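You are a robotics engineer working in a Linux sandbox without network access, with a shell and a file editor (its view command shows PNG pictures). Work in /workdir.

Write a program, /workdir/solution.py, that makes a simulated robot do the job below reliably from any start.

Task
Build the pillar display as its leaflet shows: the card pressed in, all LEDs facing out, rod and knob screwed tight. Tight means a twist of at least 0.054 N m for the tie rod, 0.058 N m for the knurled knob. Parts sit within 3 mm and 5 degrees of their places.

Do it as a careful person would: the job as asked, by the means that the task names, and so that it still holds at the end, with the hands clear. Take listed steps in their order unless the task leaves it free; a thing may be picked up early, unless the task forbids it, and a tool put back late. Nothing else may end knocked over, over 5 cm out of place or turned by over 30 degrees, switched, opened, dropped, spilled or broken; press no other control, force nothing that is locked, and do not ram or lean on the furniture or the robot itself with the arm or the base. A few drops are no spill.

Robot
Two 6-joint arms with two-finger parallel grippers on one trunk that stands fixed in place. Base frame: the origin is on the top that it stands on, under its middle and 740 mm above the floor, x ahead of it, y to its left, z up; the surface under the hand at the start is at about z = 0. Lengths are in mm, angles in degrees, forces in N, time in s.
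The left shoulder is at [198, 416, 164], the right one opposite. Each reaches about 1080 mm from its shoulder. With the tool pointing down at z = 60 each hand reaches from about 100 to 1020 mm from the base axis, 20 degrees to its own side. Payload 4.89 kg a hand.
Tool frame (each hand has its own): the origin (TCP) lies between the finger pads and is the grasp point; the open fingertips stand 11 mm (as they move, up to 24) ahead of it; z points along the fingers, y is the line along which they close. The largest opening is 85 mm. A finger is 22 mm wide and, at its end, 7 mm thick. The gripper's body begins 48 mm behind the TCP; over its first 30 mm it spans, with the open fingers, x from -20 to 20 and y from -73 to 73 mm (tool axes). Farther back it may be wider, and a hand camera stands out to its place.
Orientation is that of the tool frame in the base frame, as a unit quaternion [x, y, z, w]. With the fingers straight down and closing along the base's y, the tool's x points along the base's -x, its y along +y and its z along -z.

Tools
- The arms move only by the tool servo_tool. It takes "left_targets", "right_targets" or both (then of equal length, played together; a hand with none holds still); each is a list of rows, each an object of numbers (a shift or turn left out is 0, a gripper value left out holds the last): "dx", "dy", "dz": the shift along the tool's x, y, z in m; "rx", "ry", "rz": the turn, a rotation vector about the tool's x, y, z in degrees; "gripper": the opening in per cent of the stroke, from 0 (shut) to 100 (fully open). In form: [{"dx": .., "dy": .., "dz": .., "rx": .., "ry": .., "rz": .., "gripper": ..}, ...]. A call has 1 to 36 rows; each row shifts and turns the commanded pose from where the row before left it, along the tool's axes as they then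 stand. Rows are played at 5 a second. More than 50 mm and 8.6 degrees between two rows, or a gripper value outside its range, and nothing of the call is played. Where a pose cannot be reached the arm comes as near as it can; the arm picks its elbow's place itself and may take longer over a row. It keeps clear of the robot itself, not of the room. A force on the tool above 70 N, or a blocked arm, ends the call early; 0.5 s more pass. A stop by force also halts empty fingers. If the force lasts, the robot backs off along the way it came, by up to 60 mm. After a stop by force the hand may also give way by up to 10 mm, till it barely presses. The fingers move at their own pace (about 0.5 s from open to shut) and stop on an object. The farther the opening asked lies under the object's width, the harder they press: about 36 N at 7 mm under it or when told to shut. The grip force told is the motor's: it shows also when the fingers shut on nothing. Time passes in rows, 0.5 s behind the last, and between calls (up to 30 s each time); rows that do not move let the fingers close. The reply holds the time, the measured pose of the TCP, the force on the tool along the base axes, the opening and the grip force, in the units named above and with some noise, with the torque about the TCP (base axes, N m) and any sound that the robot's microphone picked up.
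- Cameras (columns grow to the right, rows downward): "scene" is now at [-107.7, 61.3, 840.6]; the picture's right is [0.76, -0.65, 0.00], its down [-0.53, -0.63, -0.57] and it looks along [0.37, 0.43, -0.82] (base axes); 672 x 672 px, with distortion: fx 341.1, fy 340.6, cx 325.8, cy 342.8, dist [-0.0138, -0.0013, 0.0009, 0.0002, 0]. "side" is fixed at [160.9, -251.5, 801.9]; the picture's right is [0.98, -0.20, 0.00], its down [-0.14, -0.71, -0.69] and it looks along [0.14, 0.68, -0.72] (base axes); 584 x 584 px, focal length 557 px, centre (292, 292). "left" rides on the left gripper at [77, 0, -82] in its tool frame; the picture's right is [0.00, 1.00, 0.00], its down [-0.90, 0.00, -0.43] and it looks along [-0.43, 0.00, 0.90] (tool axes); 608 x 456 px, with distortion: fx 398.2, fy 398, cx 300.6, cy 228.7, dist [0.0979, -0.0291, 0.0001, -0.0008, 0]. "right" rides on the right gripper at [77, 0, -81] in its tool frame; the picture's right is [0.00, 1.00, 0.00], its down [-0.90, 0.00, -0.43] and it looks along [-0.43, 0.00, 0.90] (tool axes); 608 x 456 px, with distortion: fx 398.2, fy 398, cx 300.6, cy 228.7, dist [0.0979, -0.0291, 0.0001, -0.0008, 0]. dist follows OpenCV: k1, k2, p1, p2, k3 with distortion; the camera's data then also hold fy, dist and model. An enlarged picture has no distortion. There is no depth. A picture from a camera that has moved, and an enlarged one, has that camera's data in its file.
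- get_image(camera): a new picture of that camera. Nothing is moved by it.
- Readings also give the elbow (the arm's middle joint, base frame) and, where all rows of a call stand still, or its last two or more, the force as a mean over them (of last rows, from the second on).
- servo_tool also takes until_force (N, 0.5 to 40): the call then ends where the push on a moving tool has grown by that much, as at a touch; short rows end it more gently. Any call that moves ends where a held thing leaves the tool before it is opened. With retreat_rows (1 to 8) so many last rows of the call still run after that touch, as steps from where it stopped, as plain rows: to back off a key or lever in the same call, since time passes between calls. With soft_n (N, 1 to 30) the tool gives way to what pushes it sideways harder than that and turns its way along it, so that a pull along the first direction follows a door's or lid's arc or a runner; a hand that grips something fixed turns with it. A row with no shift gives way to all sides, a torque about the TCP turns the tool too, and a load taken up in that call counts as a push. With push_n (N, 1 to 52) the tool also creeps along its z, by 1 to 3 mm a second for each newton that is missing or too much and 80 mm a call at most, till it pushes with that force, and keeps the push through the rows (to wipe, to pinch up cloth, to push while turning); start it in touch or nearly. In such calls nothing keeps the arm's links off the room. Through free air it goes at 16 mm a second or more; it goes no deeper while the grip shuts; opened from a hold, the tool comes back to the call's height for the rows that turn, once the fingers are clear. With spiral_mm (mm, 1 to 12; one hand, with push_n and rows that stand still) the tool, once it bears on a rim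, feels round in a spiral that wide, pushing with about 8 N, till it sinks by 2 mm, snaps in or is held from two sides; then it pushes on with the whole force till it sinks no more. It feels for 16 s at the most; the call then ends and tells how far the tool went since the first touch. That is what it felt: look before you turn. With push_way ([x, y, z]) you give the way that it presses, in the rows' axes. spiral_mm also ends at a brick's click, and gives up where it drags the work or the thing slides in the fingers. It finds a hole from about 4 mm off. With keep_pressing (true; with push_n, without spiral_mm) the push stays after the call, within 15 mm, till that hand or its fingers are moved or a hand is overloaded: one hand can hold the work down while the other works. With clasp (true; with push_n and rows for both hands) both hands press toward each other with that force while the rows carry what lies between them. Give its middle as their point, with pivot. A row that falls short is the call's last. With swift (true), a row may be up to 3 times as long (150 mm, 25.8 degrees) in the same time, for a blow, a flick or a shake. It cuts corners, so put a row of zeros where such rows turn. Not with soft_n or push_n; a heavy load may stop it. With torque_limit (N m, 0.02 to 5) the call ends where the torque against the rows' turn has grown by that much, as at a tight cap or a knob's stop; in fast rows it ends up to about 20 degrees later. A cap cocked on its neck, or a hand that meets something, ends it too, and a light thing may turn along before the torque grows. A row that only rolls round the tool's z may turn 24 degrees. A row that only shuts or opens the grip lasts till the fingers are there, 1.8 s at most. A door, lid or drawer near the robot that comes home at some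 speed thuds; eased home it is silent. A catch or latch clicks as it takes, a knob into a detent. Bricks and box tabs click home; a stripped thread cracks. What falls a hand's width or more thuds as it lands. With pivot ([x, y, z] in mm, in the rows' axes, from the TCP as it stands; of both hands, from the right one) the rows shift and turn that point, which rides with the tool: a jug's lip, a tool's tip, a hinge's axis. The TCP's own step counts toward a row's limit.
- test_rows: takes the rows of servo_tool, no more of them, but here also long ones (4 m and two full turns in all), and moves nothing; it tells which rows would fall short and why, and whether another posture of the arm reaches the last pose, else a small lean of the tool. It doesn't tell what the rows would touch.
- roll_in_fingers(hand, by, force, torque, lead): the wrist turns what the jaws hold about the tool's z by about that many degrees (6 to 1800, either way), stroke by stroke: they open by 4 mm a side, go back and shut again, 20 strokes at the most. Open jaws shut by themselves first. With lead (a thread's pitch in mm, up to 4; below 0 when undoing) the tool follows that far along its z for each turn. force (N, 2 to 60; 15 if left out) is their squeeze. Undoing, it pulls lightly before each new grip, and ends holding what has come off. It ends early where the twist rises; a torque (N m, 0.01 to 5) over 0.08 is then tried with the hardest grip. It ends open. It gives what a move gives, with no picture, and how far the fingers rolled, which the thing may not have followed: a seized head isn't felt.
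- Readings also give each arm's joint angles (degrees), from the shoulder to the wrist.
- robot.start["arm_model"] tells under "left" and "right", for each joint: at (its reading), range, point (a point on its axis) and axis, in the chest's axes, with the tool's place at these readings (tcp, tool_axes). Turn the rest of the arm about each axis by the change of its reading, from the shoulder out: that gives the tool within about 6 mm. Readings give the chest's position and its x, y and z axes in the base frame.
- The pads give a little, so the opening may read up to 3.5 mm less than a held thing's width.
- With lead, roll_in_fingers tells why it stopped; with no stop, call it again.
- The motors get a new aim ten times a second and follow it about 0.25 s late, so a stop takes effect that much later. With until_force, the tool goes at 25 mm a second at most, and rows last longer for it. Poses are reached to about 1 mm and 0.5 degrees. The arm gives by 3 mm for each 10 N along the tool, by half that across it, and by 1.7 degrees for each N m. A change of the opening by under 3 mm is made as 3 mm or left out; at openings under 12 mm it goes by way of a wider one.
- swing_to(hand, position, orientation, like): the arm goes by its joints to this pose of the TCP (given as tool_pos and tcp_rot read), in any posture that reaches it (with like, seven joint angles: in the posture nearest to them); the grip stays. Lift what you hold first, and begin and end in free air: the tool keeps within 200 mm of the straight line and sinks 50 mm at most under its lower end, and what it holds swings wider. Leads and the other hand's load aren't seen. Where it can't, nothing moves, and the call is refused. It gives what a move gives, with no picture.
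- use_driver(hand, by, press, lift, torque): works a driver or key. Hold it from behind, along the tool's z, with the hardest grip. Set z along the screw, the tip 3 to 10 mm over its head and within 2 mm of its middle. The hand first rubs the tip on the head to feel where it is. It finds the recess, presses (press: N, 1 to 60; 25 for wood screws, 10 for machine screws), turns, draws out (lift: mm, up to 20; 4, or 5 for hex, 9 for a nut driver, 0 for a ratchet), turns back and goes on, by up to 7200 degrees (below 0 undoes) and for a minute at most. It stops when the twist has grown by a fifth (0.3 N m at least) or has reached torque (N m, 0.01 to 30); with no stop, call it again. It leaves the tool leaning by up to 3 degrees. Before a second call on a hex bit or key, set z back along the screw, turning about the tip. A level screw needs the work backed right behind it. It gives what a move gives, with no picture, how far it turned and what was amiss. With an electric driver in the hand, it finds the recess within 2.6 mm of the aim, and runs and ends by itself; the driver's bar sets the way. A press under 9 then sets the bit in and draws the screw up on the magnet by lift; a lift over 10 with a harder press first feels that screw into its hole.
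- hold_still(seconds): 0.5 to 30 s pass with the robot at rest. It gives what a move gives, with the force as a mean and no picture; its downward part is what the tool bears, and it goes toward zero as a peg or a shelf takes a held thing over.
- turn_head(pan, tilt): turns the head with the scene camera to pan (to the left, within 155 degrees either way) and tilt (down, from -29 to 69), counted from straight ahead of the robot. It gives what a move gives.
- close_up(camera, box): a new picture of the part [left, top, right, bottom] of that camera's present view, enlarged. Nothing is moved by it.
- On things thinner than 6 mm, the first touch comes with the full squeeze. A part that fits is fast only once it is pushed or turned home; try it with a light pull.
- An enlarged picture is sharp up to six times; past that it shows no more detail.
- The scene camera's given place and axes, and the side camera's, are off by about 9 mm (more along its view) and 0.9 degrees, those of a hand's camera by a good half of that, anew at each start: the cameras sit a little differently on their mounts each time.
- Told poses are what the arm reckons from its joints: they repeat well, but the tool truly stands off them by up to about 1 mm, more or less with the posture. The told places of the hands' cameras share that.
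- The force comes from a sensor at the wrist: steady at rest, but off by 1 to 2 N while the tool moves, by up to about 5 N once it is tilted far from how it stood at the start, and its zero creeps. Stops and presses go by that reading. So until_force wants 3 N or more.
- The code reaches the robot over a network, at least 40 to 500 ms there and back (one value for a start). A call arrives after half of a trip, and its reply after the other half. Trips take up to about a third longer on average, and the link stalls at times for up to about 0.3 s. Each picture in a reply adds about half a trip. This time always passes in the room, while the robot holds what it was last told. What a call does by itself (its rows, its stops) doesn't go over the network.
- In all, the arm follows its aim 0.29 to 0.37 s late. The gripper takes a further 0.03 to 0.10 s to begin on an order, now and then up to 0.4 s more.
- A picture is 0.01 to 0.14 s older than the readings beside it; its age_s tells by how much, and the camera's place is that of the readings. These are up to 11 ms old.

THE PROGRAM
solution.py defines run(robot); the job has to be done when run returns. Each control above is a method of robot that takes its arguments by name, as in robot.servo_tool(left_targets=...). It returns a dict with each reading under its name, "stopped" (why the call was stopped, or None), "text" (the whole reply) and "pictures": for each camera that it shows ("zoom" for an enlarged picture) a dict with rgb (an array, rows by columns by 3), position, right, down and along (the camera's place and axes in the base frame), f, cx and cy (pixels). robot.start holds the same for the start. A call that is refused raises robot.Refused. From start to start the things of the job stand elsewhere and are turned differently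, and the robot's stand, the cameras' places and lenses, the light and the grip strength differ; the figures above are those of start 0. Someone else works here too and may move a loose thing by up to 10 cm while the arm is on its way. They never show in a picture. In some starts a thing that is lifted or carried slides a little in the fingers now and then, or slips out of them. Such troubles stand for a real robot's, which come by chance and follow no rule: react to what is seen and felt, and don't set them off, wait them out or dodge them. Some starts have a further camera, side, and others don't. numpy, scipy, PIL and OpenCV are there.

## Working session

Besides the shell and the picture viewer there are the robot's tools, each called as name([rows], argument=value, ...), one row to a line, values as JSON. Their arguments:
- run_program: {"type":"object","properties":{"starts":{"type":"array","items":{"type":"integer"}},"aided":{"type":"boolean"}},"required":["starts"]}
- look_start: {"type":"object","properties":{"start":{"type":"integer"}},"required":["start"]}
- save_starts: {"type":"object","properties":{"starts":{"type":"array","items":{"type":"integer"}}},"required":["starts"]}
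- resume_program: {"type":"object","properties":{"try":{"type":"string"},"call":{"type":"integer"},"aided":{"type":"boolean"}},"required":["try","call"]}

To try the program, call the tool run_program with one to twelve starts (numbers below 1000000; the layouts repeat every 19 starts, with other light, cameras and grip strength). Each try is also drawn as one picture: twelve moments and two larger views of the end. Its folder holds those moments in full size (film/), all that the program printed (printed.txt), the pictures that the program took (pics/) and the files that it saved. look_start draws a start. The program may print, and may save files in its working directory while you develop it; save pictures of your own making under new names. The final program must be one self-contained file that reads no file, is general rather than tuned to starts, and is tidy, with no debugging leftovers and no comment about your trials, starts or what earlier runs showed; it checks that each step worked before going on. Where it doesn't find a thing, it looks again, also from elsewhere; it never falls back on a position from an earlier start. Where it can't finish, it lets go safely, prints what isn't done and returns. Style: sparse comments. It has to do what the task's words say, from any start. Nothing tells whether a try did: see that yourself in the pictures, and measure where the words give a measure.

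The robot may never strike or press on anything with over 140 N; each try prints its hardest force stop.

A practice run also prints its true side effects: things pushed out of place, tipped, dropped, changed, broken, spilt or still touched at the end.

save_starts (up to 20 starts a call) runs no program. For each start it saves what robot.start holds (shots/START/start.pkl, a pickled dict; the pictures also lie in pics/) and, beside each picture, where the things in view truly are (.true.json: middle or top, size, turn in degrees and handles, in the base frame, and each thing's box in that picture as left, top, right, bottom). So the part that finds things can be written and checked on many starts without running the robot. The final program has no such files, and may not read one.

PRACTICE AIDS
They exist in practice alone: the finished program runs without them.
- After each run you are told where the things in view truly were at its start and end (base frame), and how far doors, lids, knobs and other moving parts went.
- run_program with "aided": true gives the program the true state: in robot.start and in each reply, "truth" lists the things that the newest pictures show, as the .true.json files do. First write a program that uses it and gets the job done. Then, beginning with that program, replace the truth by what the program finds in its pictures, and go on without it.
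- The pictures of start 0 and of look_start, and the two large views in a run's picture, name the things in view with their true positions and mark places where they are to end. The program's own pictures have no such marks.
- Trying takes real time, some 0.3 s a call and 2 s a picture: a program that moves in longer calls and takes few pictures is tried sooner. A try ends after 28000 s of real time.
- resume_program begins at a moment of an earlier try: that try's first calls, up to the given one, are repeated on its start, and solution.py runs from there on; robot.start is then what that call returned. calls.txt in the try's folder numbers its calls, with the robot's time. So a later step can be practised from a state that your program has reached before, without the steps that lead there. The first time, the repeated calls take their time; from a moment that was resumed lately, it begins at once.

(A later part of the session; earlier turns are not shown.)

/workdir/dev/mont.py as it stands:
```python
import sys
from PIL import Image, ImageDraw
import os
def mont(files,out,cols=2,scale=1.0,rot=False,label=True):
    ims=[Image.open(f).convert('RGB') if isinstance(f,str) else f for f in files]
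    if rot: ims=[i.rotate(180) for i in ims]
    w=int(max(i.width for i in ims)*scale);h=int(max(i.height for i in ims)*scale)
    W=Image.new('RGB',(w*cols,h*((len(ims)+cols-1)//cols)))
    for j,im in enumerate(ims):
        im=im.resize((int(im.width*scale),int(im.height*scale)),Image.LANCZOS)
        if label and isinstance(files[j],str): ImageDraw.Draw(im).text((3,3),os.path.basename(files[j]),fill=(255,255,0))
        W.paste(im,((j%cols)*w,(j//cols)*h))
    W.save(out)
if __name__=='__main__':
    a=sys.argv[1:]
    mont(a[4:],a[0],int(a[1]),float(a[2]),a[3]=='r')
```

```bash
cd /workdir && cat src/e_find.py src/f_rig.py
```

```text
# ---------------------------------------------------------------- finding things on the table

CELL = 2.5
SURE = {'base': 0.7, 'holder': 0.6, 'rack': 0.45, 'cap': 0.65, 'knob': 0.75}  # the score of a plain find
# The height of a thing's top, its half sizes, its colour, and the turns that have to be told apart.
TOPS = {'base': (34, 65, 65, 'dark', (0, 90, 180, 270)), 'holder': (28, 80, 55, 'light', (0, 180)),
        'rack': (28, 50, 105, 'light', (0, 180)), 'cap': (12, 49.5, 49.5, 'red', (0,)), 'knob': (17, 14, 14, 'dark', (0,))}


def ramp(value, low, high):
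    return np.clip((value - low) / (high - low), 0, 1)


def colours(view):
    """How far each pixel is the teal mat, or something dark, light or red that stands on it."""
    if not hasattr(view, 'classes'):
        r, g, b = np.log(cv2.GaussianBlur(view.rgb, (0, 0), 0.9) + 4).transpose(2, 0, 1)
        warm, blue = r - g, b - g
        teal = (warm < -0.22) & (np.abs(blue + 0.03) < 0.13)
        warm, blue = (c - (np.median(c[teal]) if teal.mean() > 0.02 else d) for c, d in ((warm, -0.35), (blue, 0)))
        mat = (1 - ramp(warm, 0.1, 0.24)) * (1 - ramp(np.abs(blue), 0.09, 0.18)) * ramp(warm, -0.5, -0.3)
        sums = cv2.resize(np.dstack([mat * g, mat]), None, fx=0.125, fy=0.125, interpolation=cv2.INTER_AREA)
        sums = cv2.resize(cv2.GaussianBlur(sums, (0, 0), 5) + 1e-3 * sums.mean((0, 1)), g.shape[::-1])
        bright = g - sums[..., 0] / (sums[..., 1] + 1e-9)
        red = ramp(warm, 0.65, 0.95)
        grey = (1 - mat) * (1 - red) * ramp(warm, 0, 0.15)
        view.classes = {'mat': mat, 'red': red, 'dark': grey * ramp(bright, 0, -0.25),
                        'light': grey * ramp(bright, -0.3, -0.05)}
    return view.classes


class Plan:
    """A picture redrawn as seen from above, true for what lies at height z."""

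    def __init__(self, view, z, region, cell=CELL):
        xs, ys = (np.arange(low, high, cell) for low, high in region)
        self.points = np.stack(np.broadcast_arrays(xs[None], ys[:, None], float(z)), -1)
        self.view, self.uv, self.cell = view, view.project(self.points), cell
        self.valid = view.inside(self.uv, 1)

    def __getitem__(self, colour):
        return self.view.sample(colours(self.view)[colour].astype(np.float32), self.uv)

    def mean(self, image, hx, hy, yaw, inner, outer):
        """The mean, about each cell, over the band between two distances from a turned rectangle."""
        reach = math.ceil((math.hypot(hx, hy) + outer) / self.cell)
        x, y = np.meshgrid(*[np.arange(-reach, reach + 1) * self.cell] * 2)
        c, s = math.cos(math.radians(yaw or 0)), math.sin(math.radians(yaw or 0))
        d = np.hypot(x, y) - hx if yaw is None else np.maximum(np.abs(c * x + s * y) - hx, np.abs(c * y - s * x) - hy)
        band = ramp(d - inner, -self.cell / 2, self.cell / 2) * ramp(outer - d, -self.cell / 2, self.cell / 2)
        return cv2.filter2D(image, -1, band / band.sum(), borderType=cv2.BORDER_CONSTANT)

    def peaks(self, scores, yaws, count, apart):
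        best, which = np.max(scores, 0), np.argmax(scores, 0)
        for _ in range(count):
            k = np.unravel_index(best.argmax(), best.shape)
            yield float(best[k]), flat(*self.points[k][:2], yaws[which[k]] or 0)
            best = np.where(norm(self.points - self.points[k]) < apart, -1, best)


def detect(view, thing, riders, region):
    """Places at which the picture may show a thing that stands on the table, as (score, pose)."""
    z, hx, hy, colour, turns = TOPS[thing.kind]
    plan = Plan(view, z, region)
    if not plan.valid.any():
        return []
    own, mat, kind = plan[colour], plan['mat'], thing.kind
    filled = (1 - mat) * plan.valid
    if kind == 'knob':
        yaws = [None]
        scores = [plan.mean(own, hx, hy, None, -20, -2) * plan.mean(mat, hx, hy, None, 7, 16)]
    else:
        yaws = range(0, 90 if hx == hy else 180, 4)
        ring = mat if kind != 'base' else (1 - own) * plan.valid
        scores = [(plan.mean(0.6 * own + 0.4 * filled, hx, hy, a, -20, -1) + plan.mean(ring, hx, hy, a, 1, 10) - 1)
                  * np.sqrt(np.abs(plan.mean(own, hx, hy, a, -200, 0))) for a in yaws]
    kept, found = thing.local, []
    for score, T in plan.peaks(scores, yaws, 3, hx):
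        if score < 0.15:
            break
        matches = []
        for a in turns:
            thing.local = T @ turn(z=a)
            match = Match(view, [thing] + riders, thing.local).search((7, 7, 0, 0, 0, 4 * (kind != 'knob')))
            match.refine((8, 8, 6 * (kind != 'knob'), 0, 0, 5 * (kind != 'knob')))
            thing.local = level(match.T)
            facing = 0.5 * np.clip(greenness(view, riders), -0.1, 0.1) if kind == 'rack' and riders else 0
            matches.append((max(match.support() + facing, 0) * likeness(view, thing, riders), thing.local))
        support, T = max(matches, key=lambda m: m[0])
        found.append((math.sqrt(score * support) / SURE[kind], T))
    thing.local = kept
    return found


def level(T):
    return flat(T[0, 3], T[1, 3], yaw_of(T))


def greenness(view, modules):
    """How much greener the modules' top edges are at the back than at the LEDs; below zero if they face the other way."""
    sides = [np.concatenate([apply(m.T, [(x, y, 119.5) for x in range(-20, 21, 4)]) for m in modules]) for y in (3.5, -4)]
    seen = view.visible(sides[0], []) & view.visible(sides[1], [])
    back, front = (np.log(view.colour(points)) @ (-0.5, 1, -0.5) for points in sides)
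    return float(np.median((back - front)[seen])) if seen.any() else 0.0


def likeness(view, thing, riders):
    """Whether the marks that tell a thing's kind and its front are where they should be, from 0 to 1."""
    screens = [(t.T, t.shape.screens) for t in [thing] + riders]

    def seen(*groups):
        points = np.concatenate([apply(t.T, p) for t, p in groups] or [np.zeros((0, 3))])
        points = points[view.visible(points, screens)]
        return np.log(view.colour(points)) if len(points) > 2 else None
    if thing.kind == 'base':
        marks = seen((thing, [(x, y, 42) for x in range(-18, 19, 4) for y in (13.5, 20.5)]))
        ground = seen((thing, [(x, y, 34) for x in (-55, -20, 20, 55) for y in (-55, -20, 55)]))
    elif thing.kind == 'rack':
        marks = seen((thing, [(x, y, 28) for x in (-42, 42) for y in range(-95, 96, 10)]))
        ground = seen(*[(t, [(x, -4, 120) for x in range(-25, 26, 5)]) for t in riders])
    elif thing.kind == 'holder':
        marks = seen((thing, [(x, y, 28) for x in range(-70, 71, 20) for y in (-48, 0, 48)]))
        marks = None if marks is None else marks[:, 0] - marks[:, 2]
        ground = seen(*[(t, [(x, 0, 59) for x in range(-16, 17, 4)]) for t in riders if t.kind == 'card'])
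        ground = None if ground is None else np.percentile(ground[:, 0] - ground[:, 2], 25)
    else:
        return 1.0
    if marks is None or ground is None:
        return 0.8
    return 0.3 + 0.7 * ramp(np.median(marks) - np.median(ground), 0.05, 0.3)


def table_ends(views):
    """The far, left and right ends of the mat."""
    region = ((-100, 1300), (-1800, 1800))
    plans = [Plan(v, 0, region, 10) for v in views]
    mat = np.max([cv2.erode((p['mat'] > 0.6).astype(np.uint8), np.ones((3, 3))) for p in plans], 0)
    count, labels, stats, _ = cv2.connectedComponentsWithStats(mat)
    large = np.isin(labels, [k for k in range(1, count) if stats[k, cv2.CC_STAT_AREA] > 150])
    x, y = plans[0].points[large][:, :2].T
    return np.percentile(x, 99.7) + 10, np.percentile(y, 99.8) + 10, np.percentile(y, 0.2) - 10


def bare_mat(views, region, cell=5):
    """A plan of the table, with where any of the views shows the mat and where something light."""
    plans = [Plan(v, 0, region, cell) for v in views]
    doubts = [np.ones((1 + 2 * round(25 / cell) * (v.arm is None),) * 2) for v in views]
    mat = np.max([cv2.erode(p['mat'], doubt) for p, doubt in zip(plans, doubts)], 0)
    return plans[0], mat, np.max([p['light'] for p in plans], 0)


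def find_leaflet(views, things, region):
    """The middle of the leaflet's front edge, with x pointing to its back; None if it is not seen."""
    plan, mat, light = bare_mat(views, region)
    for thing in things:
        mat[box_distances(plan.points, thing.T, thing.shape.boxes) < 8] = 1
    paper, yaws, scores = (0.4 + 0.6 * light) * (1 - mat), range(-16, 17, 2), []
    for yaw in yaws:
        def mean(image, x, y, hx, hy):
            offset = apply(turn(z=yaw), (x, y, 0))[:2] / plan.cell
            return cv2.warpAffine(plan.mean(image, hx, hy, yaw, -200, 0), np.c_[np.eye(2), -offset], image.shape[::-1])
        scores.append(mean(paper, 20, 0, 20, 210) + mean(paper, 80, 0, 40, 210) + mean(mat, -15, 0, 15, 210)
                      + 0.25 * (mean(mat, 15, 230, 15, 20) + mean(mat, 15, -230, 15, 20)))
    score, T = next(plan.peaks(scores, yaws, 1, 0))
    return T if score > 1.8 else None


# ---------------------------------------------------------------- moving

class Dropped(Trouble):
    """The held part has left the fingers."""


def rows_along(start, poses, step, angle=8.0):
    """Rows that lead from start through the poses, none longer than step or angle."""
    rows, last = [], start
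    for goal in poses:
        distance, degrees = gap(last, goal)
        count = max(1, math.ceil(max(distance / step, degrees / angle) - 1e-6))
        for T in [blend(last, goal, (k + 1) / count) for k in range(count)]:
            v = untwist(inv(last) @ T) * (1e-3, 1e-3, 1e-3, 1, 1, 1)
            rows.append(dict(zip(('dx', 'dy', 'dz', 'rx', 'ry', 'rz'), v.tolist())))
            last = T
    return rows


def curve(arm, configs, step=44.0, angle=7.5):
    """Poses along the configs, each about a row from the last."""
    poses = []
    for a, b in zip(configs, configs[1:]):
        fine = arm.pose(np.linspace(a, b, 9))
        need = np.array([gap(p, q) for p, q in zip(fine, fine[1:])]).max(0) * 8 / (step, angle)
        poses += list(arm.pose(np.linspace(a, b, math.ceil(need.max()) + 1))[1:])
    return poses or [arm.pose(configs[-1])]


class Rig:
    """The robot: its calls, and paths that keep clear of what is known."""

    def __init__(self, robot):
        self.robot = robot
        chest = robot.start['chest position']
        self.arms = [Arm(name, np.add(robot.start['arm_model'][name]['point'][0], chest)) for name in ('left', 'right')]
        self.world = World(self.arms)
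        self.read(robot.start)
        for arm in self.arms:
            arm.aim = arm.T

    def read(self, reply):
        self.reply = reply
        for arm in self.arms:
            arm.T = shift(*reply[arm.name + '_tool_pos'])
            arm.T[:3, :3] = Rotation.from_quat(reply[arm.name + '_tcp_rot']).as_matrix()
            arm.opening = float(reply[arm.name + '_gripper_width'])
        return reply

    def force(self, arm):
        return np.array(self.reply.get(arm.name + '_mean force', self.reply[arm.name + '_wrist_force']), float)

    def servo(self, arm, rows, **options):
        self.read(self.robot.servo_tool(**{arm.name + '_targets': rows}, **options))
        trace(self, arm, rows, options)  # DBG
        return self.reply

    def move(self, arm, poses, step=48.0, angle=8.2, pressing=False, **options):
        """Moves through the poses. True if it got there, False if a touch that was asked for ended it."""
        poses = np.array(poses).reshape(-1, 4, 4)
        rows = rows_along(arm.aim, poses, step, angle) + [{}, {}]
        for first in range(0, len(rows), 36):
            stopped = self.servo(arm, rows[first:first + 36], **options)['stopped']
            short = any('out of reach' in key for key in self.reply)
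            if stopped or short:
                arm.aim = arm.T
                self.check_hold(arm)
                if short or 'as was asked' not in stopped:
                    raise Trouble(f'the {arm.name} arm was stopped: {stopped or "out of reach"}')
                return False
        distance, degrees = gap(poses[-1], arm.T)
        errs(arm, poses[-1], len(rows))  # DBG
        arm.aim = poses[-1] if pressing else blend(poses[-1], arm.T, 0.3 if distance < 2 and degrees < 1 else 1)
        self.check_hold(arm)
        return True

    def check_hold(self, arm):
        if arm.held is not None and arm.opening < arm.held.gripped - 3:
            raise Dropped(f'the {arm.held.kind} left the fingers')

    def grip(self, arm, opening):
        if opening == 0 or abs(opening - arm.opening) > 2:
            self.servo(arm, [{'gripper': min(100.0, opening / 0.852)}])

    def load(self, arm):
        if arm.held is None:
            return None
        balls = part_balls(arm.held.shape)
        return np.c_[apply(arm.held.local, balls[:, :3]), balls[:, 3]]

    def route(self, arm, goal, opening=None):
        """A path to the goal with room to spare, or None."""
        opening, load = opening or arm.opening, self.load(arm)
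        start, end = arm.config(arm.aim), arm.config(goal)
        ends = self.world.room(arm, [arm.aim, goal], opening, load=load)
        if ends[1] < -0.5:
            return None
        best, most = None, -np.inf
        for height in (None, 0, 490, 580, 650, 720):
            configs = [start, end]
            if height is not None:
                tops = [np.r_[c[:2], max(height, start[2], end[2]), c[3:]] for c in (start, end)]
                for top in tops:
                    top[1] = min(top[1], 100 + math.sqrt(740 ** 2 - (top[2] - arm.SHOULDER) ** 2))
                configs = [start] + tops + [end]
            poses = curve(arm, configs)
            dense = np.array(curve(arm, configs, 14, 5))
            room = self.world.room(arm, dense, opening, load=load)
            apart = [norm(dense[:, :3, 3] - T[:3, 3]) for T in (arm.aim, goal)]
            need = np.minimum.reduce([np.full(len(room), 12.0)] + [e - 1 + 0.08 * d for e, d in zip(ends, apart)])
            if (room >= need).all():
                return poses
            if (room >= np.minimum(need, 0)).all() and (room - need).min() > most:
                best, most = poses, (room - need).min()
        return best

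    def arm_gap(self, arm, poses, other, others):
        """For each pose of the other arm, its least distance from this arm at any of the poses."""
        balls = [np.concatenate([a.links(T)[1], a.body(T, 85)], 1)
                 for a, T in ((arm, np.array(poses)), (other, np.array(others)))]
        return ball_gaps(balls[1], balls[0].reshape(-1, 4))

    def clear_way(self, arm, poses):
        """Parks the other arm if it is in the way of these poses."""
        other = self.world.other(arm)
        poses = [arm.T] + list(poses)[::-1][::2]
        if self.arm_gap(arm, poses, other, [other.T])[0] > 30:
            return
        now = other.config(other.T)
        low, high = self.world.swing(other)
        spots = np.array([(h, r, z, 0, 0, 0) for h in np.radians(np.arange(-120, 121, 10)) if low <= h <= high
                          for r in (300, 420, 540, 660) for z in (640, 760)] + [(now[0], 300, 760, 0, 0, 0)])
        parked = other.pose(spots)
        apart = np.array([self.arm_gap(arm, poses, other, [T])[0] for T in parked])
        cost = np.maximum(150 - apart, 0) + 25 * np.abs(spots[:, 0] - now[0]) + np.abs(spots[:, 1] - 420) / 20
        cost[self.world.room(other, parked, 85) < 5] = np.inf
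        for k in np.argsort(cost)[:12]:
            path = self.route(other, parked[k]) if cost[k] < np.inf else None
            if path and self.arm_gap(arm, [arm.T], other, path).min() > min(10, self.arm_gap(arm, [arm.T], other, [other.T])[0] - 1):
                self.move(other, path)
                return

    def travel(self, arm, goal, parking=True):
        path, other = self.route(arm, goal), self.world.other(arm)
        if path is None or not parking and self.arm_gap(arm, path, other, [other.T])[0] < 10:
            raise Trouble(f'the {arm.name} arm has no free path')
        if parking:
            self.clear_way(arm, path)
        self.move(arm, path)

    def feel(self, arm, goal, force=6.0, step=4.0, slack=0.0):
        """Goes toward the goal until it is within slack of it (True) or meets something twice at one place."""
        last = None
        for _ in range(5):
            if self.move(arm, goal, step, until_force=force) or gap(goal, arm.T)[0] < slack:
                return True
            if last is not None and gap(last, arm.T)[0] < 1:
                break
            last = arm.T
        return False

    def view(self, arm, tool, rgb=np.zeros((456, 608, 3)), f=HAND_FOCAL, centre=HAND_CENTRE):
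        """The view from the hand at a tool pose; without a picture it tells what could be seen from there."""
        other = self.world.other(arm)
        screens = [(tool, finger_boxes(arm.opening) + [[-2], [2]])]
        if arm.held is not None:
            screens.append((tool @ arm.held.local, arm.held.shape.screens))
        balls = [arm.links(tool[None])[1][0, :19], other.links(other.T[None])[1][0], arm.column, other.column]
        return View(rgb, f, centre, tool @ MOUNT, arm, screens, np.concatenate(balls))

    def enlarged(self, camera, edges):
        picture = self.robot.close_up(camera=camera, box=edges)['pictures']['zoom']
        T = shift(*picture['position'])
        T[:3, :3] = Rotation.from_matrix(np.transpose([picture[k] for k in ('right', 'down', 'along')])).as_matrix()
        return picture['rgb'], picture['f'], (picture['cx'], picture['cy']), T

    def picture(self, arm, points=None, margin=12.0):
        """A picture from the hand, enlarged to the points if there are any."""
        low, size = np.zeros(2), HAND_SIZE
        if points is not None:
            uv = np.clip(self.view(arm, arm.T).project(points), 0, HAND_SIZE)
            size = HAND_SIZE * np.clip(((np.ptp(uv, axis=0) + 2 * margin) / HAND_SIZE).max(), 0.2, 1)
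            low = np.clip((uv.min(0) + uv.max(0) - size) / 2, 0, HAND_SIZE - size)
        rgb, f, centre, camera = self.enlarged(arm.name, np.r_[low, np.minimum(low + size, HAND_SIZE)].round().tolist())
        tool = camera @ inv(MOUNT)
        tool[:3, 3] = arm.T[:3, 3]
        return self.view(arm, tool, rgb, f, centre)

    def head_picture(self, pan, tilt):
        self.read(self.robot.turn_head(pan=pan, tilt=tilt))
        return View(*self.enlarged('scene', [0, 0, 672, 672]))
```

```bash
cd /workdir && cat src/g_sight.py src/h_job.py
```

```text
# ---------------------------------------------------------------- looking

class Moved(Trouble):
    """A thing was found in a new place, so the plan has to be made anew."""


def aimed(point, yaw, tilt, side, distance):
    """The tool pose at which the hand's camera has the point in its picture, clear of the fingers."""
    seen = MOUNT[:3, 3] + distance * turn(y=-19)[:3, 2]
    return flat(*point[:2], yaw, point[2]) @ DOWN @ turn(x=side) @ turn(y=tilt) @ shift(*-seen)


def extent(things):
    return np.concatenate([t.corners() for t in things])


class Sight:
    """Finds the things and keeps their places up to date."""

    def __init__(self, rig, planner):
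        self.rig, self.world, self.planner = rig, rig.world, planner
        self.kit = {kind: Thing(kind, np.eye(4)) for kind in TOPS}
        self.stock = stock(self.kit['holder'], self.kit['rack'])
        self.views, self.ends = [], None

    def family(self, thing):
        return [thing] + [t for t in self.stock + list(self.kit.values()) if t.parent is thing]

    def firm(self, thing):
        """A thing and those parts on it that have no play to speak of."""
        return [t for t in self.family(thing) if t is thing or (thing.kind == 'base' and t.kind != 'module')]

    def match(self, view, things, frame, along=None):
        others = [t for t in self.world.things if t not in things and not isinstance(t.parent, Arm)]
        return Match(view, things, frame, others, along)

    def spot(self, view, thing, centre=None):
        """The likeliest place of a thing in a view, as (score, pose); a score of 1 is a plain find."""
        far, left, right = self.ends
        centre, reach = (view.T[:2, 3], 520) if centre is None else (centre, 260)
        region = ((max(centre[0] - reach, 0), min(centre[0] + reach, far)), (centre[1] - reach, centre[1] + reach))
        others = [t for t in self.world.things if t.parent is None and t is not thing]
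        found = [(score, T) for score, T in detect(view, thing, self.family(thing)[1:], region)
                 if all(box_distances(T[:3, 3], t.T, t.shape.boxes) > 5 for t in others)]
        return max(found, key=lambda f: f[0], default=(0.0, None))

    def admit(self, thing, T):
        thing.attach(None, T)
        self.world.things += [t for t in self.family(thing) if t not in self.world.things]

    def survey(self):
        """Looks round from high up; the shoulders stay as they are until it is known what stands near them."""
        self.views = [self.rig.head_picture(pan, 62) for pan in (45, -45)]
        self.ends = table_ends(self.views)
        best = {kind: (0.0, None) for kind in self.kit}
        for pitch, lean in ((-25, 0), (-15, 27), (-15, -27), (5, 0)):
            for arm in self.world.arms:
                heading = arm.config(arm.T)[0]
                poses = arm.pose(np.array([(heading, reach, 720, math.radians(pitch), math.radians(lean), 0)
                                           for reach in range(300, 541, 40)]))
                for T in sorted(poses, key=lambda T: abs(T[0, 3] - 380)):
                    try:
                        self.rig.travel(arm, T, parking=False)
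                    except Trouble:
                        continue
                    self.views.append(self.rig.picture(arm))
                    for kind, thing in self.kit.items():
                        if best[kind][0] < 1.1:
                            best[kind] = max(best[kind], self.spot(self.views[-1], thing), key=lambda f: f[0])
                    break
            self.ends = table_ends(self.views)
            self.world.fixed = walls(self.ends)
        note('survey', len(self.views), np.round(self.ends), *[f'{k} {s:.2f}' for k, (s, T) in best.items()])  # DBG
        for kind, (score, T) in best.items():
            if score > 0.85:
                self.admit(self.kit[kind], T)
        self.world.fixed.append((np.eye(4), box(500, 3000, 0, 270, 950)[None]))
        for thing in self.kit.values():
            if thing not in self.world.things:
                self.locate(thing)
        self.fence()

    def fence(self):
        things = [t for t in self.kit.values() if t.parent is None]
        y = self.kit['base'].T[1, 3]
        leaflet = find_leaflet(self.views, things, ((200, self.ends[0]), (y - 550, y + 550)))
        note('leaflet', None if leaflet is None else np.round([*apply(leaflet, (97, 0, 0))[:2], yaw_of(leaflet) - 90]))  # DBG
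        self.world.fence(shift(extent(things)[:, 0].max() + 20, y) if leaflet is None else leaflet, self.ends)

    def around(self, point, distances, near=None):
        """Poses that look at a point, each with a cost; those turned like near are liked best."""
        poses = []
        for yaw, tilt, side, distance in itertools.product(range(0, 360, 30), (-8, 8, 24), (0, 20, -20), distances):
            T = aimed(point, yaw, tilt, side, distance)
            cost = abs(tilt - 8) / 12 + abs(side) / 8 + (distance - distances[0]) / 50
            poses.append((cost + (0 if near is None else gap(near, T)[1] / 25), T))
        return poses

    def vantage(self, arms, things, poses):
        """Takes one of the arms to one of the poses from which the things show well; returns that arm."""
        choices = []
        for arm in arms:
            costs = self.planner.rate(arm, [[T] for _, T in poses], arm.opening, load=self.rig.load(arm))
            costs += [cost + 4 * (not arm.calibrated) for cost, _ in poses]
            for k in np.argsort(costs)[:10]:
                if costs[k] < np.inf:
                    count = len(self.match(self.rig.view(arm, poses[k][1]), things, np.eye(4)).points) if things else 1
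                    choices.append((costs[k] - 7 * math.log(count + 1), arm, poses[k][1]))
        for _, arm, T in sorted(choices, key=lambda c: c[0]):
            if self.rig.route(arm, T):
                self.rig.travel(arm, T)
                return arm
        raise Trouble('no place to look from')

    def locate(self, thing, arms=None):
        """Searches the table for a thing, beginning where it was last seen."""
        known = thing in self.world.things
        last = np.mean([t.T[:2, 3] for t in ([thing] if known else self.world.things or self.world.arms)], 0)
        spots = [last + (x, y) for x, y in ((0, 0), (70, 70), (-70, -70))] * known
        spots += sorted(itertools.product((200, 480), range(-600, 901, 250)), key=lambda p: norm(p - last))
        best = (0.0, None)
        for k, spot in enumerate(spots):
            try:
                arm = self.vantage(arms or self.world.arms, [], self.around([*spot, 0], (470, 540)))
            except Trouble:
                continue
            view = self.rig.picture(arm)
            best = max(best, self.spot(view, thing, last if known and k < 3 else None), key=lambda f: f[0])
            note('locate', thing.kind, np.round(spot), f'{best[0]:.2f}', view=view)  # DBG
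            if best[0] > max(0.75, 1 - 0.05 * k):
                return self.admit(thing, best[1])
        raise Trouble(f'the {thing.kind} was not found')

    def fit(self, view, thing, reach=12.0, loose=0.0):
        turning = thing.kind != 'knob'
        match = self.match(view, self.firm(thing), level(thing.T)).search((reach, reach, 0, 0, 0, 4 * turning))
        return match.refine((6, 6, 0.7 * turning + 6 * loose, loose, loose, 4 * turning))

    def look(self, arms, thing, near=None, poses=()):
        """Measures where a thing stands on the table."""
        family, before = self.firm(thing), thing.T
        middle = extent(family).mean(0)
        distance = 170 + 0.8 * np.ptp(extent(family), axis=0).max()
        arm = self.vantage(arms, family, list(poses) + [
            (cost + 6, T) for cost, T in self.around(middle, (distance, distance + 70), near)])
        match = self.fit(self.rig.picture(arm, extent(family), 22), thing)
        note('look', thing.kind, match=match)  # DBG
        if match.support() < 0.5:
            self.locate(thing, arms)
            raise Moved(f'the {thing.kind} has to be looked at again')
        thing.local = match.T
        if gap(before, thing.T)[0] > 15:
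            raise Moved(f'the {thing.kind} was moved')
        return match

    def calibrate(self, arm):
        """Finds how the hand's camera sits on its mount, from views of one thing from several sides."""
        if arm.calibrated:
            return
        self.rig.grip(arm, 85)
        plans = []
        for thing in (t for t in self.kit.values() if t.parent is None and t.kind != 'knob'):
            middle = apply(thing.T, (0, 0, 30))
            heading = math.degrees(arm.config(shift(*middle) @ DOWN)[0])
            wishes = [[aimed(middle, heading + roll + more, tilt + lean, side, distance + back)
                       for back in (0, 50, 110) for more in (0, 25, -25) for lean in (0, -18, 14) for side in (0, 18, -18)]
                      for roll, tilt, distance in ((-110, 5, 250), (-55, 20, 420), (0, 0, 240), (55, 20, 420), (110, 5, 250))]
            costs = [self.planner.rate(arm, np.array(w)[:, None], 85) + np.arange(len(w)) / 12 for w in wishes]
            poses = [w[c.argmin()] for w, c in zip(wishes, costs) if c.min() < np.inf]
            plans.append((sum(min(c.min(), 25) for c in costs) + 12 * (thing.kind != 'base'), thing, poses))
        _, thing, poses = min(plans, key=lambda p: p[0])
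        matches = []
        for T in poses:
            if self.rig.route(arm, T):
                self.rig.travel(arm, T)
                matches.append(self.fit(self.rig.picture(arm, thing.corners(), 35), thing, 16, 1.0))
                note('cal', thing.kind, match=matches[-1])  # DBG
        matches = [m for m in matches if m.support() > 0.55]
        if len(matches) >= 3:
            def residuals(v):
                arm.eye = twist(v[:6])
                errors = [m.errors(m.pixels(np.r_[v[6:9], 0, 0, v[9]]))[m.fits] / m.scale / math.sqrt(m.fits.sum())
                          for m in matches]
                return np.concatenate([e / 0.1 for e in errors] + [v / (5, 5, 7, 0.6, 0.6, 0.6, 30, 30, 0.3, 10)])
            result = least_squares(residuals, np.zeros(10))
            misfit = 0.1 * norm(residuals(result.x)[:-10]) / math.sqrt(len(matches))
            note('eye', arm.name, len(matches), result.x, f'{misfit:.2f}')  # DBG
            if misfit < 0.7:
                thing.local, arm.calibrated = level(thing.T) @ flat(*result.x[[6, 7, 9]]), True
                return
            arm.eye = np.eye(4)
        self.locate(thing)
        raise Trouble(f'the {arm.name} camera could not be set up')

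    def pinpoint(self, arm, part):
        """Measures a part by itself, from close above."""
        view, before, found = self.rig.picture(arm, part.corners(), 25), part.T, []
        leaning, turning = part.kind == 'rod', not part.shape.rounds
        for angle in (0, 180) if part.kind == 'module' else (0,):
            part.attach(part.parent, before @ turn(z=angle))
            match = self.match(view, [part], part.T @ shift(z=24 if part.parent else 0))
            match.search((0, 0, 0, 5, 5, 0) if leaning else (3, 3, 0, 0, 0, 0))
            match.refine((0.6, 0.6, 0.5, 3, 3, 0) if leaning else (2, 2, 0.4, 0.5, 0.3, 2 * turning))
            part.attach(part.parent, match.change @ part.T)
            facing = 2 * greenness(view, [part]) if part.kind == 'module' else 0
            found.append((match.support() + facing, match.support(), angle, part.T))
            note('pin', part.kind, f'{facing:.2f}', match=match)  # DBG
        _, support, angle, T = max(found, key=lambda f: f[0])
        part.attach(part.parent, T if support > 0.4 else before)
        if support <= 0.4:
            raise Trouble(f'the {part.kind} is not where it was seen')
        if angle:
            raise Moved(f'the {part.kind} faces the other way')

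    def in_hand(self, arm):
        """Measures how the held part has slid and swung in the fingers, by the edges that run across them."""
        part, across = arm.held, arm.T[:3, 1]
        view = self.rig.picture(arm, part.corners(), 30)
        view.screens.pop()
        frame = arm.T @ shift(z=PAD)
        frame[:3, 0], frame[:3, 2] = np.cross(across, part.T[:3, 2]), part.T[:3, 2]
        near = Match(view, [part], frame, along=across).refine((0.4, 0, 1, 0, 0.5, 0), (1.2, 0.6))
        far = Match(view, [part], frame, along=across).search((0, 0, 10, 0, 5, 0), 0.8)
        far.refine((0.4, 0, 6, 0, 3, 0), (1.2, 0.6))
        note('hand', part.kind, f'far {far.support():.2f}', far.x[[0, 2, 4]], match=near)  # DBG
        match = far if far.support() > near.support() + 0.15 else near
        part.attach(arm, match.change @ part.T)


# ---------------------------------------------------------------- the job

TIGHT = 0.08  # N m
NAMES = {'card': 'card', 'rod': 'tie rod', 'post': 'corner post', 'module': 'LED module', 'cap': 'cap', 'knob': 'knob'}


def hops(kind):
    """Offsets to try in turn when a part does not go in."""
    if kind == 'module':
        return [(x, y) for y in (0, 2.5, -2.5) for x in (0, 1.6, -1.6, 3.2, -3.2)]
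    rings = [(r * math.cos(a), r * math.sin(a)) for r, n in ((1.8, 6), (3.6, 10))
             for a in np.arange(n) * 2 * math.pi / n]
    return [(0, 0)] + rings


class Job:
    def __init__(self, robot):
        self.rig = Rig(robot)
        self.world = self.rig.world
        self.planner = Planner(self.world)
        self.sight = Sight(self.rig, self.planner)
        self.base, self.rack = self.sight.kit['base'], self.sight.kit['rack']
        self.todo = list(ORDER)
        self.rack_moved = np.zeros(2)

    def clearance(self, part, grasp):
        """How far the hand rises along a part to have its fingers well over it."""
        return part.shape.height - apply(grasp.G, (0, 0, PAD))[2] + 40

    def seize(self, option):
        """Looks at a part and shuts the fingers on it."""
        part, arm, grasp = option.part, option.arm, option.grasp
        over = shift(z=self.clearance(part, grasp)) @ grasp.G
        self.sight.calibrate(arm)
        self.rig.grip(arm, 85)
        self.sight.look([arm], part.parent or part, part.T @ grasp.G)
        self.rig.grip(arm, grasp.width + SPARE)
        self.rig.travel(arm, part.T @ over)
        self.sight.pinpoint(arm, part)
        self.rig.move(arm, [part.T @ over, part.T @ shift(z=-28) @ over], 15)
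        reached = self.rig.feel(arm, part.T @ grasp.G)
        if reached:
            self.rig.grip(arm, 0)
        note('seize', part.kind, reached, arm.opening, untwist(inv(arm.T) @ part.T @ grasp.G), self.rig.force(arm))  # DBG
        if not reached or abs(arm.opening - grasp.width) > 2.5:
            self.rig.grip(arm, grasp.width + SPARE)
            self.rig.move(arm, part.T @ over, 15)
            raise Trouble(f'the fingers missed the {part.kind}')

    def take(self, option):
        part, arm, grasp = option.part, option.arm, option.grasp
        self.seize(option)
        if part.parent is self.rack and len(self.world.on(self.rack)) == 1 and norm(self.rack_moved) > 20:
            self.slide(option, self.rack, -self.rack_moved)
        pad = shift(z=PAD)
        off = untwist(inv(arm.T @ pad) @ part.T @ grasp.G @ pad) * (1, 0, 1, 0, 1, 0)
        lifted = part.T @ shift(z=36) @ grasp.G
        part.attach(arm, arm.T @ pad @ twist(off) @ inv(grasp.G @ pad))
        arm.held, part.gripped = part, arm.opening
        self.rig.move(arm, lifted, 10)

    def slide(self, option, thing, offset):
        self.rig.move(option.arm, shift(*offset) @ option.arm.aim, 6)
        thing.local = shift(*offset) @ thing.local
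        if thing is self.rack:
            self.rack_moved = self.rack_moved + offset

    def let_go(self, option):
        arm = option.arm
        self.rig.grip(arm, option.grasp.width + LOOSE)
        self.rig.move(arm, raised(arm.aim, self.clearance(option.part, option.grasp)), 15)

    def make_room(self):
        offsets = self.planner.make_room(self.base, self.rack, self.todo)
        note('room', *offsets)  # DBG
        for thing, offset in zip((self.rack, self.base), offsets):
            option = self.planner.drag(thing, offset) if offset.any() else None
            if option:
                self.seize(option)
                self.slide(option, thing, offset)
                self.let_go(option)

    def prepare(self):
        main = min(self.world.arms, key=lambda arm: norm(arm.foot - self.base.T[:3, 3]))
        self.sight.calibrate(main)
        for kind in ('rack', 'holder'):
            self.sight.look(self.world.arms, self.sight.kit[kind])
        self.sight.fence()
        self.make_room()

    def choose(self, kind):
        option = self.planner.next_move(kind, self.base)
        if option is None and kind in self.sight.kit:
            part = self.sight.kit[kind]
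            option = self.planner.relay(part, self.base, self.sight.free_spots(part))
        if option is None:
            self.make_room()
            raise Trouble(f'no arm can bring the {kind} to the base')
        note('choose', kind, option.arm.name, f'{option.cost:.1f}', np.round(option.seat[:3, 3]))  # DBG
        return option

    def height(self, option):
        """How far the part is above its seat."""
        return option.part.T[2, 3] - option.target[2, 3]

    def aim(self, option):
        """Measures the seat and the held part from beside the seat, then goes over it."""
        part, arm = option.part, option.arm

        def over(height):
            return raised(option.target @ inv(part.local), STROKE[part.kind] + height)
        x, y = over(0)[:3, 0] * (1, 1, 0), over(0)[:3, 1]
        poses = [((abs(a) + abs(b) + h) / 30, shift(*(a * x / norm(x) + b * y)) @ over(h))
                 for a in (0, -40) for b in (22, -22, 50, -50) for h in (25, 55)]
        self.sight.look([arm], option.parent, over(0), poses)
        self.sight.in_hand(arm)
        self.rig.travel(arm, over(20))

    def insert(self, option):
        """Lowers the held part into its seat, feeling for it."""
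        part, arm = option.part, option.arm
        height = STROKE[part.kind] + 2
        for hop in hops(part.kind):
            goal = option.target @ shift(*hop) @ inv(part.local)
            self.rig.move(arm, raised(goal, height + 3), 8)
            note('over', part.kind, hop, untwist(inv(option.target @ shift(*hop)) @ part.T))  # DBG
            self.rig.feel(arm, raised(goal, -4), 6, 3.5, 6)
            note('touch', part.kind, untwist(inv(option.target) @ part.T), self.rig.force(arm))  # DBG
            height = self.height(option)
            if self.holds(option):
                return
            self.rig.move(arm, raised(arm.aim, 3))
        raise Trouble(f'the {part.kind} does not go in')

    def holds(self, option):
        """Finishes what the first touch began, and tells whether the part may be let go."""
        kind, height = option.part.kind, self.height(option)
        if kind == 'card':
            return height < 10 and self.press_card(option)
        if kind in ('rod', 'knob'):
            return height < STROKE[kind] + 2 and self.start_thread(option)
        return height < 3

    def press_card(self, option):
        arm = option.arm
        for force in (15, 25, 38):
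            self.rig.move(arm, raised(arm.aim, -self.height(option) - force * 0.3 - 3), 2, until_force=force)
            note('card', force, f'{self.height(option):.1f}', self.rig.reply.get('heard'), self.rig.force(arm))  # DBG
            if 'heard' in self.rig.reply or self.height(option) < 1.5:
                self.rig.feel(arm, raised(arm.aim, -8), 10, 2)
                note('card', f'{self.height(option):.1f}', self.rig.force(arm))  # DBG
                return True
        return False

    def start_thread(self, option):
        """Gives the part half a turn and tries with a light pull whether the thread has taken."""
        part, arm = option.part, option.arm
        axis, start = option.target, raised(arm.aim, -1)
        poses = [axis @ turn(z=-a) @ inv(axis) @ start for a in range(0, 151, 15)]
        self.rig.move(arm, poses, pressing=True)
        note('turned', f'{self.height(option):.1f}', self.rig.force(arm))  # DBG
        self.rig.move(arm, raised(poses[-1], 1), pressing=True)
        rest = self.rig.force(arm)[2]
        self.rig.move(arm, raised(poses[-1], 3), pressing=True)
        pull = rest - self.rig.force(arm)[2]
        note('pull', f'{self.height(option):.1f}', rest, pull)  # DBG
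        self.rig.move(arm, raised(poses[-1], 0.8))
        return pull > 1.2

    def tighten(self, option):
        part, arm = option.part, option.arm
        self.rig.grip(arm, option.grasp.width + LOOSE)
        roll = arm.config(arm.T)[5]
        centred = arm.config(shift(*option.target[:2, 3], arm.T[2, 3]) @ DOWN)
        self.rig.move(arm, curve(arm, [arm.config(arm.aim), np.r_[centred[:5], roll]]))
        for _ in range(4):
            stopped = self.rig.read(self.rig.robot.roll_in_fingers(hand=arm.name, by=900, lead=1.0, torque=TIGHT))['stopped']
            arm.aim = arm.T
            note('roll', stopped, self.rig.reply.get('fingers rolled'), arm.T[:3, 3], self.rig.reply.get('heard'))  # DBG
            if stopped:
                break

    def place(self, option):
        part, arm = option.part, option.arm
        if option.parent is None:
            self.rig.travel(arm, raised(option.target @ inv(part.local), 20))
            self.rig.feel(arm, raised(option.target @ inv(part.local), -4), 4, 3, 6)
        else:
            self.aim(option)
            self.insert(option)
        arm.held = None
        part.attach(option.parent, option.target)
        if option.parent is self.base and part.kind in ('rod', 'knob'):
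            self.tighten(option)
        self.let_go(option)
        self.sight.pinpoint(arm, Thing(part.kind, part.local, part.parent)) if 0 else None  # DBG

    def step(self):
        kind = self.todo[0]
        option = self.choose(kind)
        self.take(option)
        self.place(option)
        if option.parent is self.base:
            self.todo.pop(0)

    def persist(self, action, attempts=6):
        for attempt in range(attempts):
            try:
                return action()
            except Trouble as trouble:
                print(f'Trying again: {trouble}.')
                if attempt == attempts - 1 or any(arm.held for arm in self.world.arms):
                    raise

    def run(self):
        self.sight.survey()
        self.persist(self.prepare)
        while self.todo:
            self.persist(self.step)


def run(robot):
    job = Job(robot)
    start_notes(job)  # DBG
    try:
        job.run()
        print('The pillar display is built.')
    except Trouble as trouble:
        print(f'Stopped: {trouble}. Not done:', ', '.join(NAMES[kind] for kind in job.todo))
```

```bash
cd /workdir && ls runs/027_start9 runs/027_start9/film runs/027_start9/dbg && tail -12 runs/027_start9/trace.txt | cut -c1-400 && cat dev/notes.py dev/build.py dev/show.py dev/lib.py
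```

```text
runs/027_start9:
calls.txt
dbg
errs.txt
film
film.png
log.txt
pics
printed.txt
solution.py
trace.txt

runs/027_start9/dbg:
001_locate_cap.jpg
001_locate_cap.pkl
002_locate_cap.jpg
002_locate_cap.pkl
003_locate_cap.jpg
003_locate_cap.pkl
004_locate_cap.jpg
004_locate_cap.pkl
005_locate_cap.jpg
005_locate_cap.pkl
006_locate_cap.jpg
006_locate_cap.pkl
007_cal_base.jpg
007_cal_base.pkl
008_cal_base.jpg
008_cal_base.pkl
009_cal_base.jpg
009_cal_base.pkl
010_cal_base.jpg
010_cal_base.pkl
011_cal_base.jpg
011_cal_base.pkl
012_look_rack.jpg
012_look_rack.pkl
013_look_holder.jpg
013_look_holder.pkl
014_look_holder.jpg
014_look_holder.pkl
015_pin_card.jpg
015_pin_card.pkl

runs/027_start9/film:
00_0s.png
01_14s.png
02_27s.png
03_42s.png
04_56s.png
05_70s.png
06_83s.png
07_94s.png
08_107s.png
09_120s.png
10_137s.png
11_148s.png
110.2 l 10 {} [379.4 240.2 331.5] 85.1 [0.2, 0.1, 0.1]   
113.8 l 11 {} [387.5 138.4 184.6] 85.1 [0.0, 0.2, 0.2]   
120.0 l 22 {} [406.7 -72.9 255.7] 85.1 [0.6, 0.3, 0.0]   
124.8 l 16 {} [357.8 374.4 233.7] 85.1 [0.4, -0.1, 0.0]   
129.8 l 11 {} [360.9 374.  232.9] 85.1 [-0.1, -0.1, 0.4]   
131.6 l 1 {} [361.1 374.  233.6] 24.8 [0.1, -0.1, 0.5]   
134.5 l 10 {} [375.2 312.  113.8] 24.8 [0.2, 0.1, 0.6]   
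136.7 l 5 {} [376.5 312.   85.7] 24.8 [0.3, -0.4, 0.6]   
139.4 l 9 {'until_force': 6.0} [376.8 312.   61.2] 24.8 [0.4, -0.5, 0.4]   
140.6 l 1 {} [376.  312.1  61.3] 7.1 [-2.0, 0.3, 1.2]   
142.6 l 6 {} [375.7 312.   96.6] 7.1 [0.4, -0.1, -0.1]   
147.4 l 25 {} [404.4 184.8 110.6] 0.0 [0.2, 0.3, -0.1] stopped in row 20 (left hand): the held thing left the tool; the commanded pose is now the measured one  
import pickle,time,os
np.set_printoptions(precision=2,suppress=True,linewidth=200)
NOTES={'n':0,'job':None,'log':None}
def start_notes(job):
    NOTES['job']=job; NOTES['log']=open('log.txt','w'); NOTES['trace']=open('trace.txt','w'); NOTES['t0']=time.time(); os.makedirs('dbg',exist_ok=True)
def note(*a,match=None,view=None):
    job=NOTES['job']; a=list(a)
    if job is None: return
    if match is not None or view is not None:
        NOTES['n']+=1; name=f"dbg/{NOTES['n']:03d}_{a[0]}_{a[1]}"; v=view or match.view
        im=np.clip(v.rgb*1.5,0,255).astype(np.uint8)
        if match is not None:
            for p,f in zip(match.pixels(match.x),match.fits): cv2.circle(im,tuple((p*16).astype(int)),16,(255,255,0) if f else (255,0,255),-1,cv2.LINE_AA,4)
            a+=[f'n={len(match.points)} s={match.support():.2f}',match.x]
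        a+=[f"#{NOTES['n']}"]
        cv2.imwrite(name+'.jpg',im[...,::-1],[cv2.IMWRITE_JPEG_QUALITY,88])
        th=job.world.things
        pickle.dump(dict(rgb=v.rgb.astype(np.uint8),f=v.f,centre=v.centre,told=v.told,eye=None if v.arm is None else v.arm.eye,screens=v.screens,balls=v.balls,ends=job.sight.ends,
            things=[(t.kind,t.T,th.index(t.parent) if t.parent in th else ('arm' if t.parent else None)) for t in th],
            chosen=[] if match is None else [th.index(t) for t in match.things if t in th],frame=None if match is None else match.frame),open(name+'.pkl','wb'))
    print(f"{job.rig.reply['time_s']:.0f}",*a,file=NOTES['log'],flush=True)
def trace(rig,arm,rows,options):
    if NOTES['job'] is None: return
    r=rig.reply
    print(r['time_s'],arm.name[0],len(rows),options,arm.T[:3,3],arm.opening,r[arm.name+'_wrist_force'],(r['stopped'] or '')[:110],r.get('heard',''),[v for k,v in r.items() if 'reach' in k] or '',file=NOTES['trace'],flush=True)
def errs(arm,goal,n):
    if NOTES['job'] is None: return
    f=lambda A,B:np.r_[A[:3,3]-B[:3,3],Rotation.from_matrix(A[:3,:3]@B[:3,:3].T).as_rotvec(degrees=True)].round(3).tolist()
    print(repr((arm.name,n,f(goal,arm.aim),f(arm.T,goal),arm.config(arm.T).round(3).tolist())),file=open('errs.txt','a'))
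import sys,glob
s=''.join(open(p).read() for p in sorted(glob.glob('/workdir/src/*.py')))
if sys.argv[1:]==['final']: s=''.join(l for l in s.splitlines(True) if not l.rstrip().endswith('# DBG'))
else:
    s+='\n\n'+open('/workdir/dev/notes.py').read()
    for t in sys.argv[1:]: s+='\n\n'+open(t).read()
open('/workdir/solution.py','w').write(s)
compile(s,'solution.py','exec'); print(len(s.splitlines()),'lines')
import sys,glob; sys.path.insert(0,'/workdir/dev')
from mont import mont
run=sys.argv[1]; fs=[glob.glob(f'/workdir/runs/{run}*/dbg/{int(n):03d}_*.jpg')[0] for n in sys.argv[2:]]
mont(fs,'/tmp/a.png',min(len(fs),3 if len(fs)>4 else 2),1.0 if len(fs)<=4 else 0.85)
import sys,glob,pickle,time; sys.path.insert(0,'/workdir/dev')
exec(compile(''.join(open(p).read() for p in sorted(glob.glob('/workdir/src/*.py'))),'src','exec'))
from PIL import Image
from mont import mont
np.set_printoptions(precision=2,suppress=True,linewidth=170)
def view(d,eye=None):
    v=View.__new__(View); v.rgb=d['rgb'].astype(np.float32); v.f=d['f']; v.centre=d['centre']; v.told=d['told']; v.arm=None; v.screens=d.get('screens',[]); v.tag=d['tag']; v.d=d
    if d.get('tool') is not None:
        v.tool=d['tool']; v.arm=Arm('left',(60,420)); v.arm.eye=d.get('eye',np.eye(4)) if eye is None else eye
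        if not v.screens: v.screens=[(v.tool,finger_boxes(85)+[[-2],[2]])]
    return v
def lines(v,E,img=None,col=(255,255,0),s=1,gain=1.3):
    im=cv2.resize(np.clip(v.rgb*gain,0,255).astype(np.uint8),None,fx=s,fy=s,interpolation=cv2.INTER_CUBIC) if img is None else img
    for a,b in np.clip((v.project(np.array(E,float).reshape(-1,3)).reshape(-1,2,2)+0.5)*s-0.5,-5000,5000):
        cv2.line(im,tuple((a*16).astype(int)),tuple((b*16).astype(int)),col,1,cv2.LINE_AA,4)
    return im
def old(name,h='left'):
    p=pickle.load(open(f'/workdir/runs/{name}.pkl','rb')); st=p.get('state')
    a=Arm(h,(60,420)); a.eye=twist(np.load('/workdir/dev/he4.npy')) if h=='left' else np.eye(4)
    a.T=shift(*st[h+'_tool_pos']); a.T[:3,:3]=Rotation.from_quat(st[h+'_tcp_rot']).as_matrix(); a.opening=st[h+'_gripper_width']
    return View(p,a)
def draw(m,img=None,s=1,gain=1.5,T=None):
    v=m.view; im=cv2.resize(np.clip(v.rgb*gain,0,255).astype(np.uint8),None,fx=s,fy=s,interpolation=cv2.INTER_CUBIC) if img is None else img
    for p,f in zip((m.pixels(m.x)+0.5)*s-0.5,m.fits):
        cv2.circle(im,tuple((p*16).astype(int)),16,(255,255,0) if f else (255,0,255),-1,cv2.LINE_AA,4)
    return im
def shot(run,n):
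    d=pickle.load(open(glob.glob(f'/workdir/runs/{run}*/dbg/{n:03d}_*.pkl')[0],'rb'))
    a=None
    if d['eye'] is not None: a=Arm('left',(60,420)); a.eye=d['eye']; a.T=d['told']@inv(MOUNT)
    v=View(d['rgb'],d['f'],d['centre'],d['told'],a,d['screens'],d['balls'])
    th=[Thing(k,T) for k,T,p in d['things']]
    for t,(k,T,p) in zip(th,d['things']):
        if p is not None: t.attach(a if p=='arm' else th[p],T)
    return v,th,[th[i] for i in d['chosen']],d
```

View /workdir/runs/027_start9/film.png

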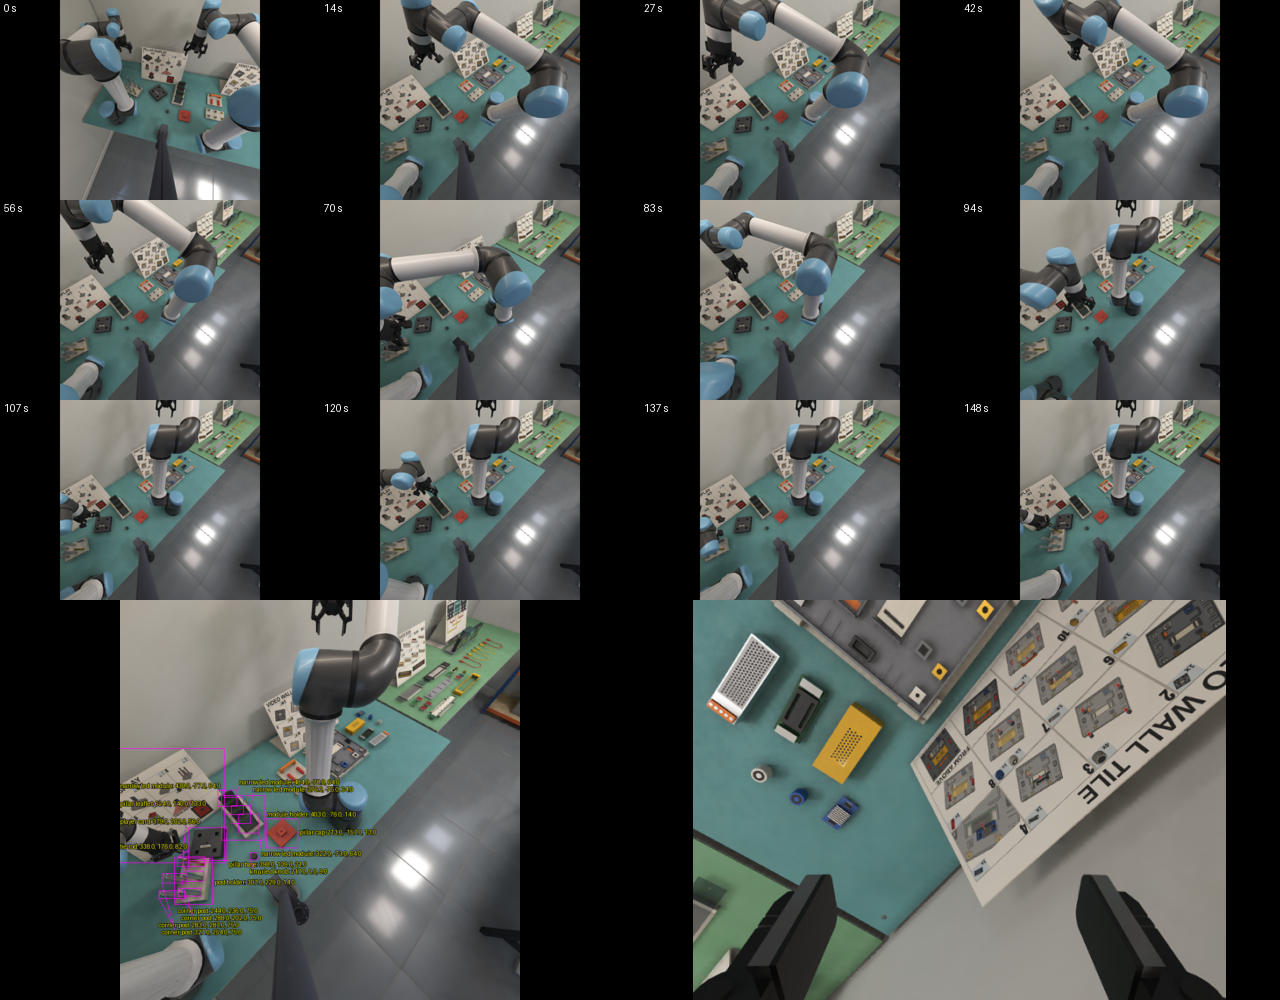

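```bash
cd /workdir && python3 dev/show.py 027_start9 14 15 && cat runs/027_start9/printed.txt
```

```text
Trying again: the card left the fingers.
Stopped: the card left the fingers. Not done: card, tie rod, corner post, corner post, corner post, corner post, LED module, LED module, LED module, LED module, cap, knob
```

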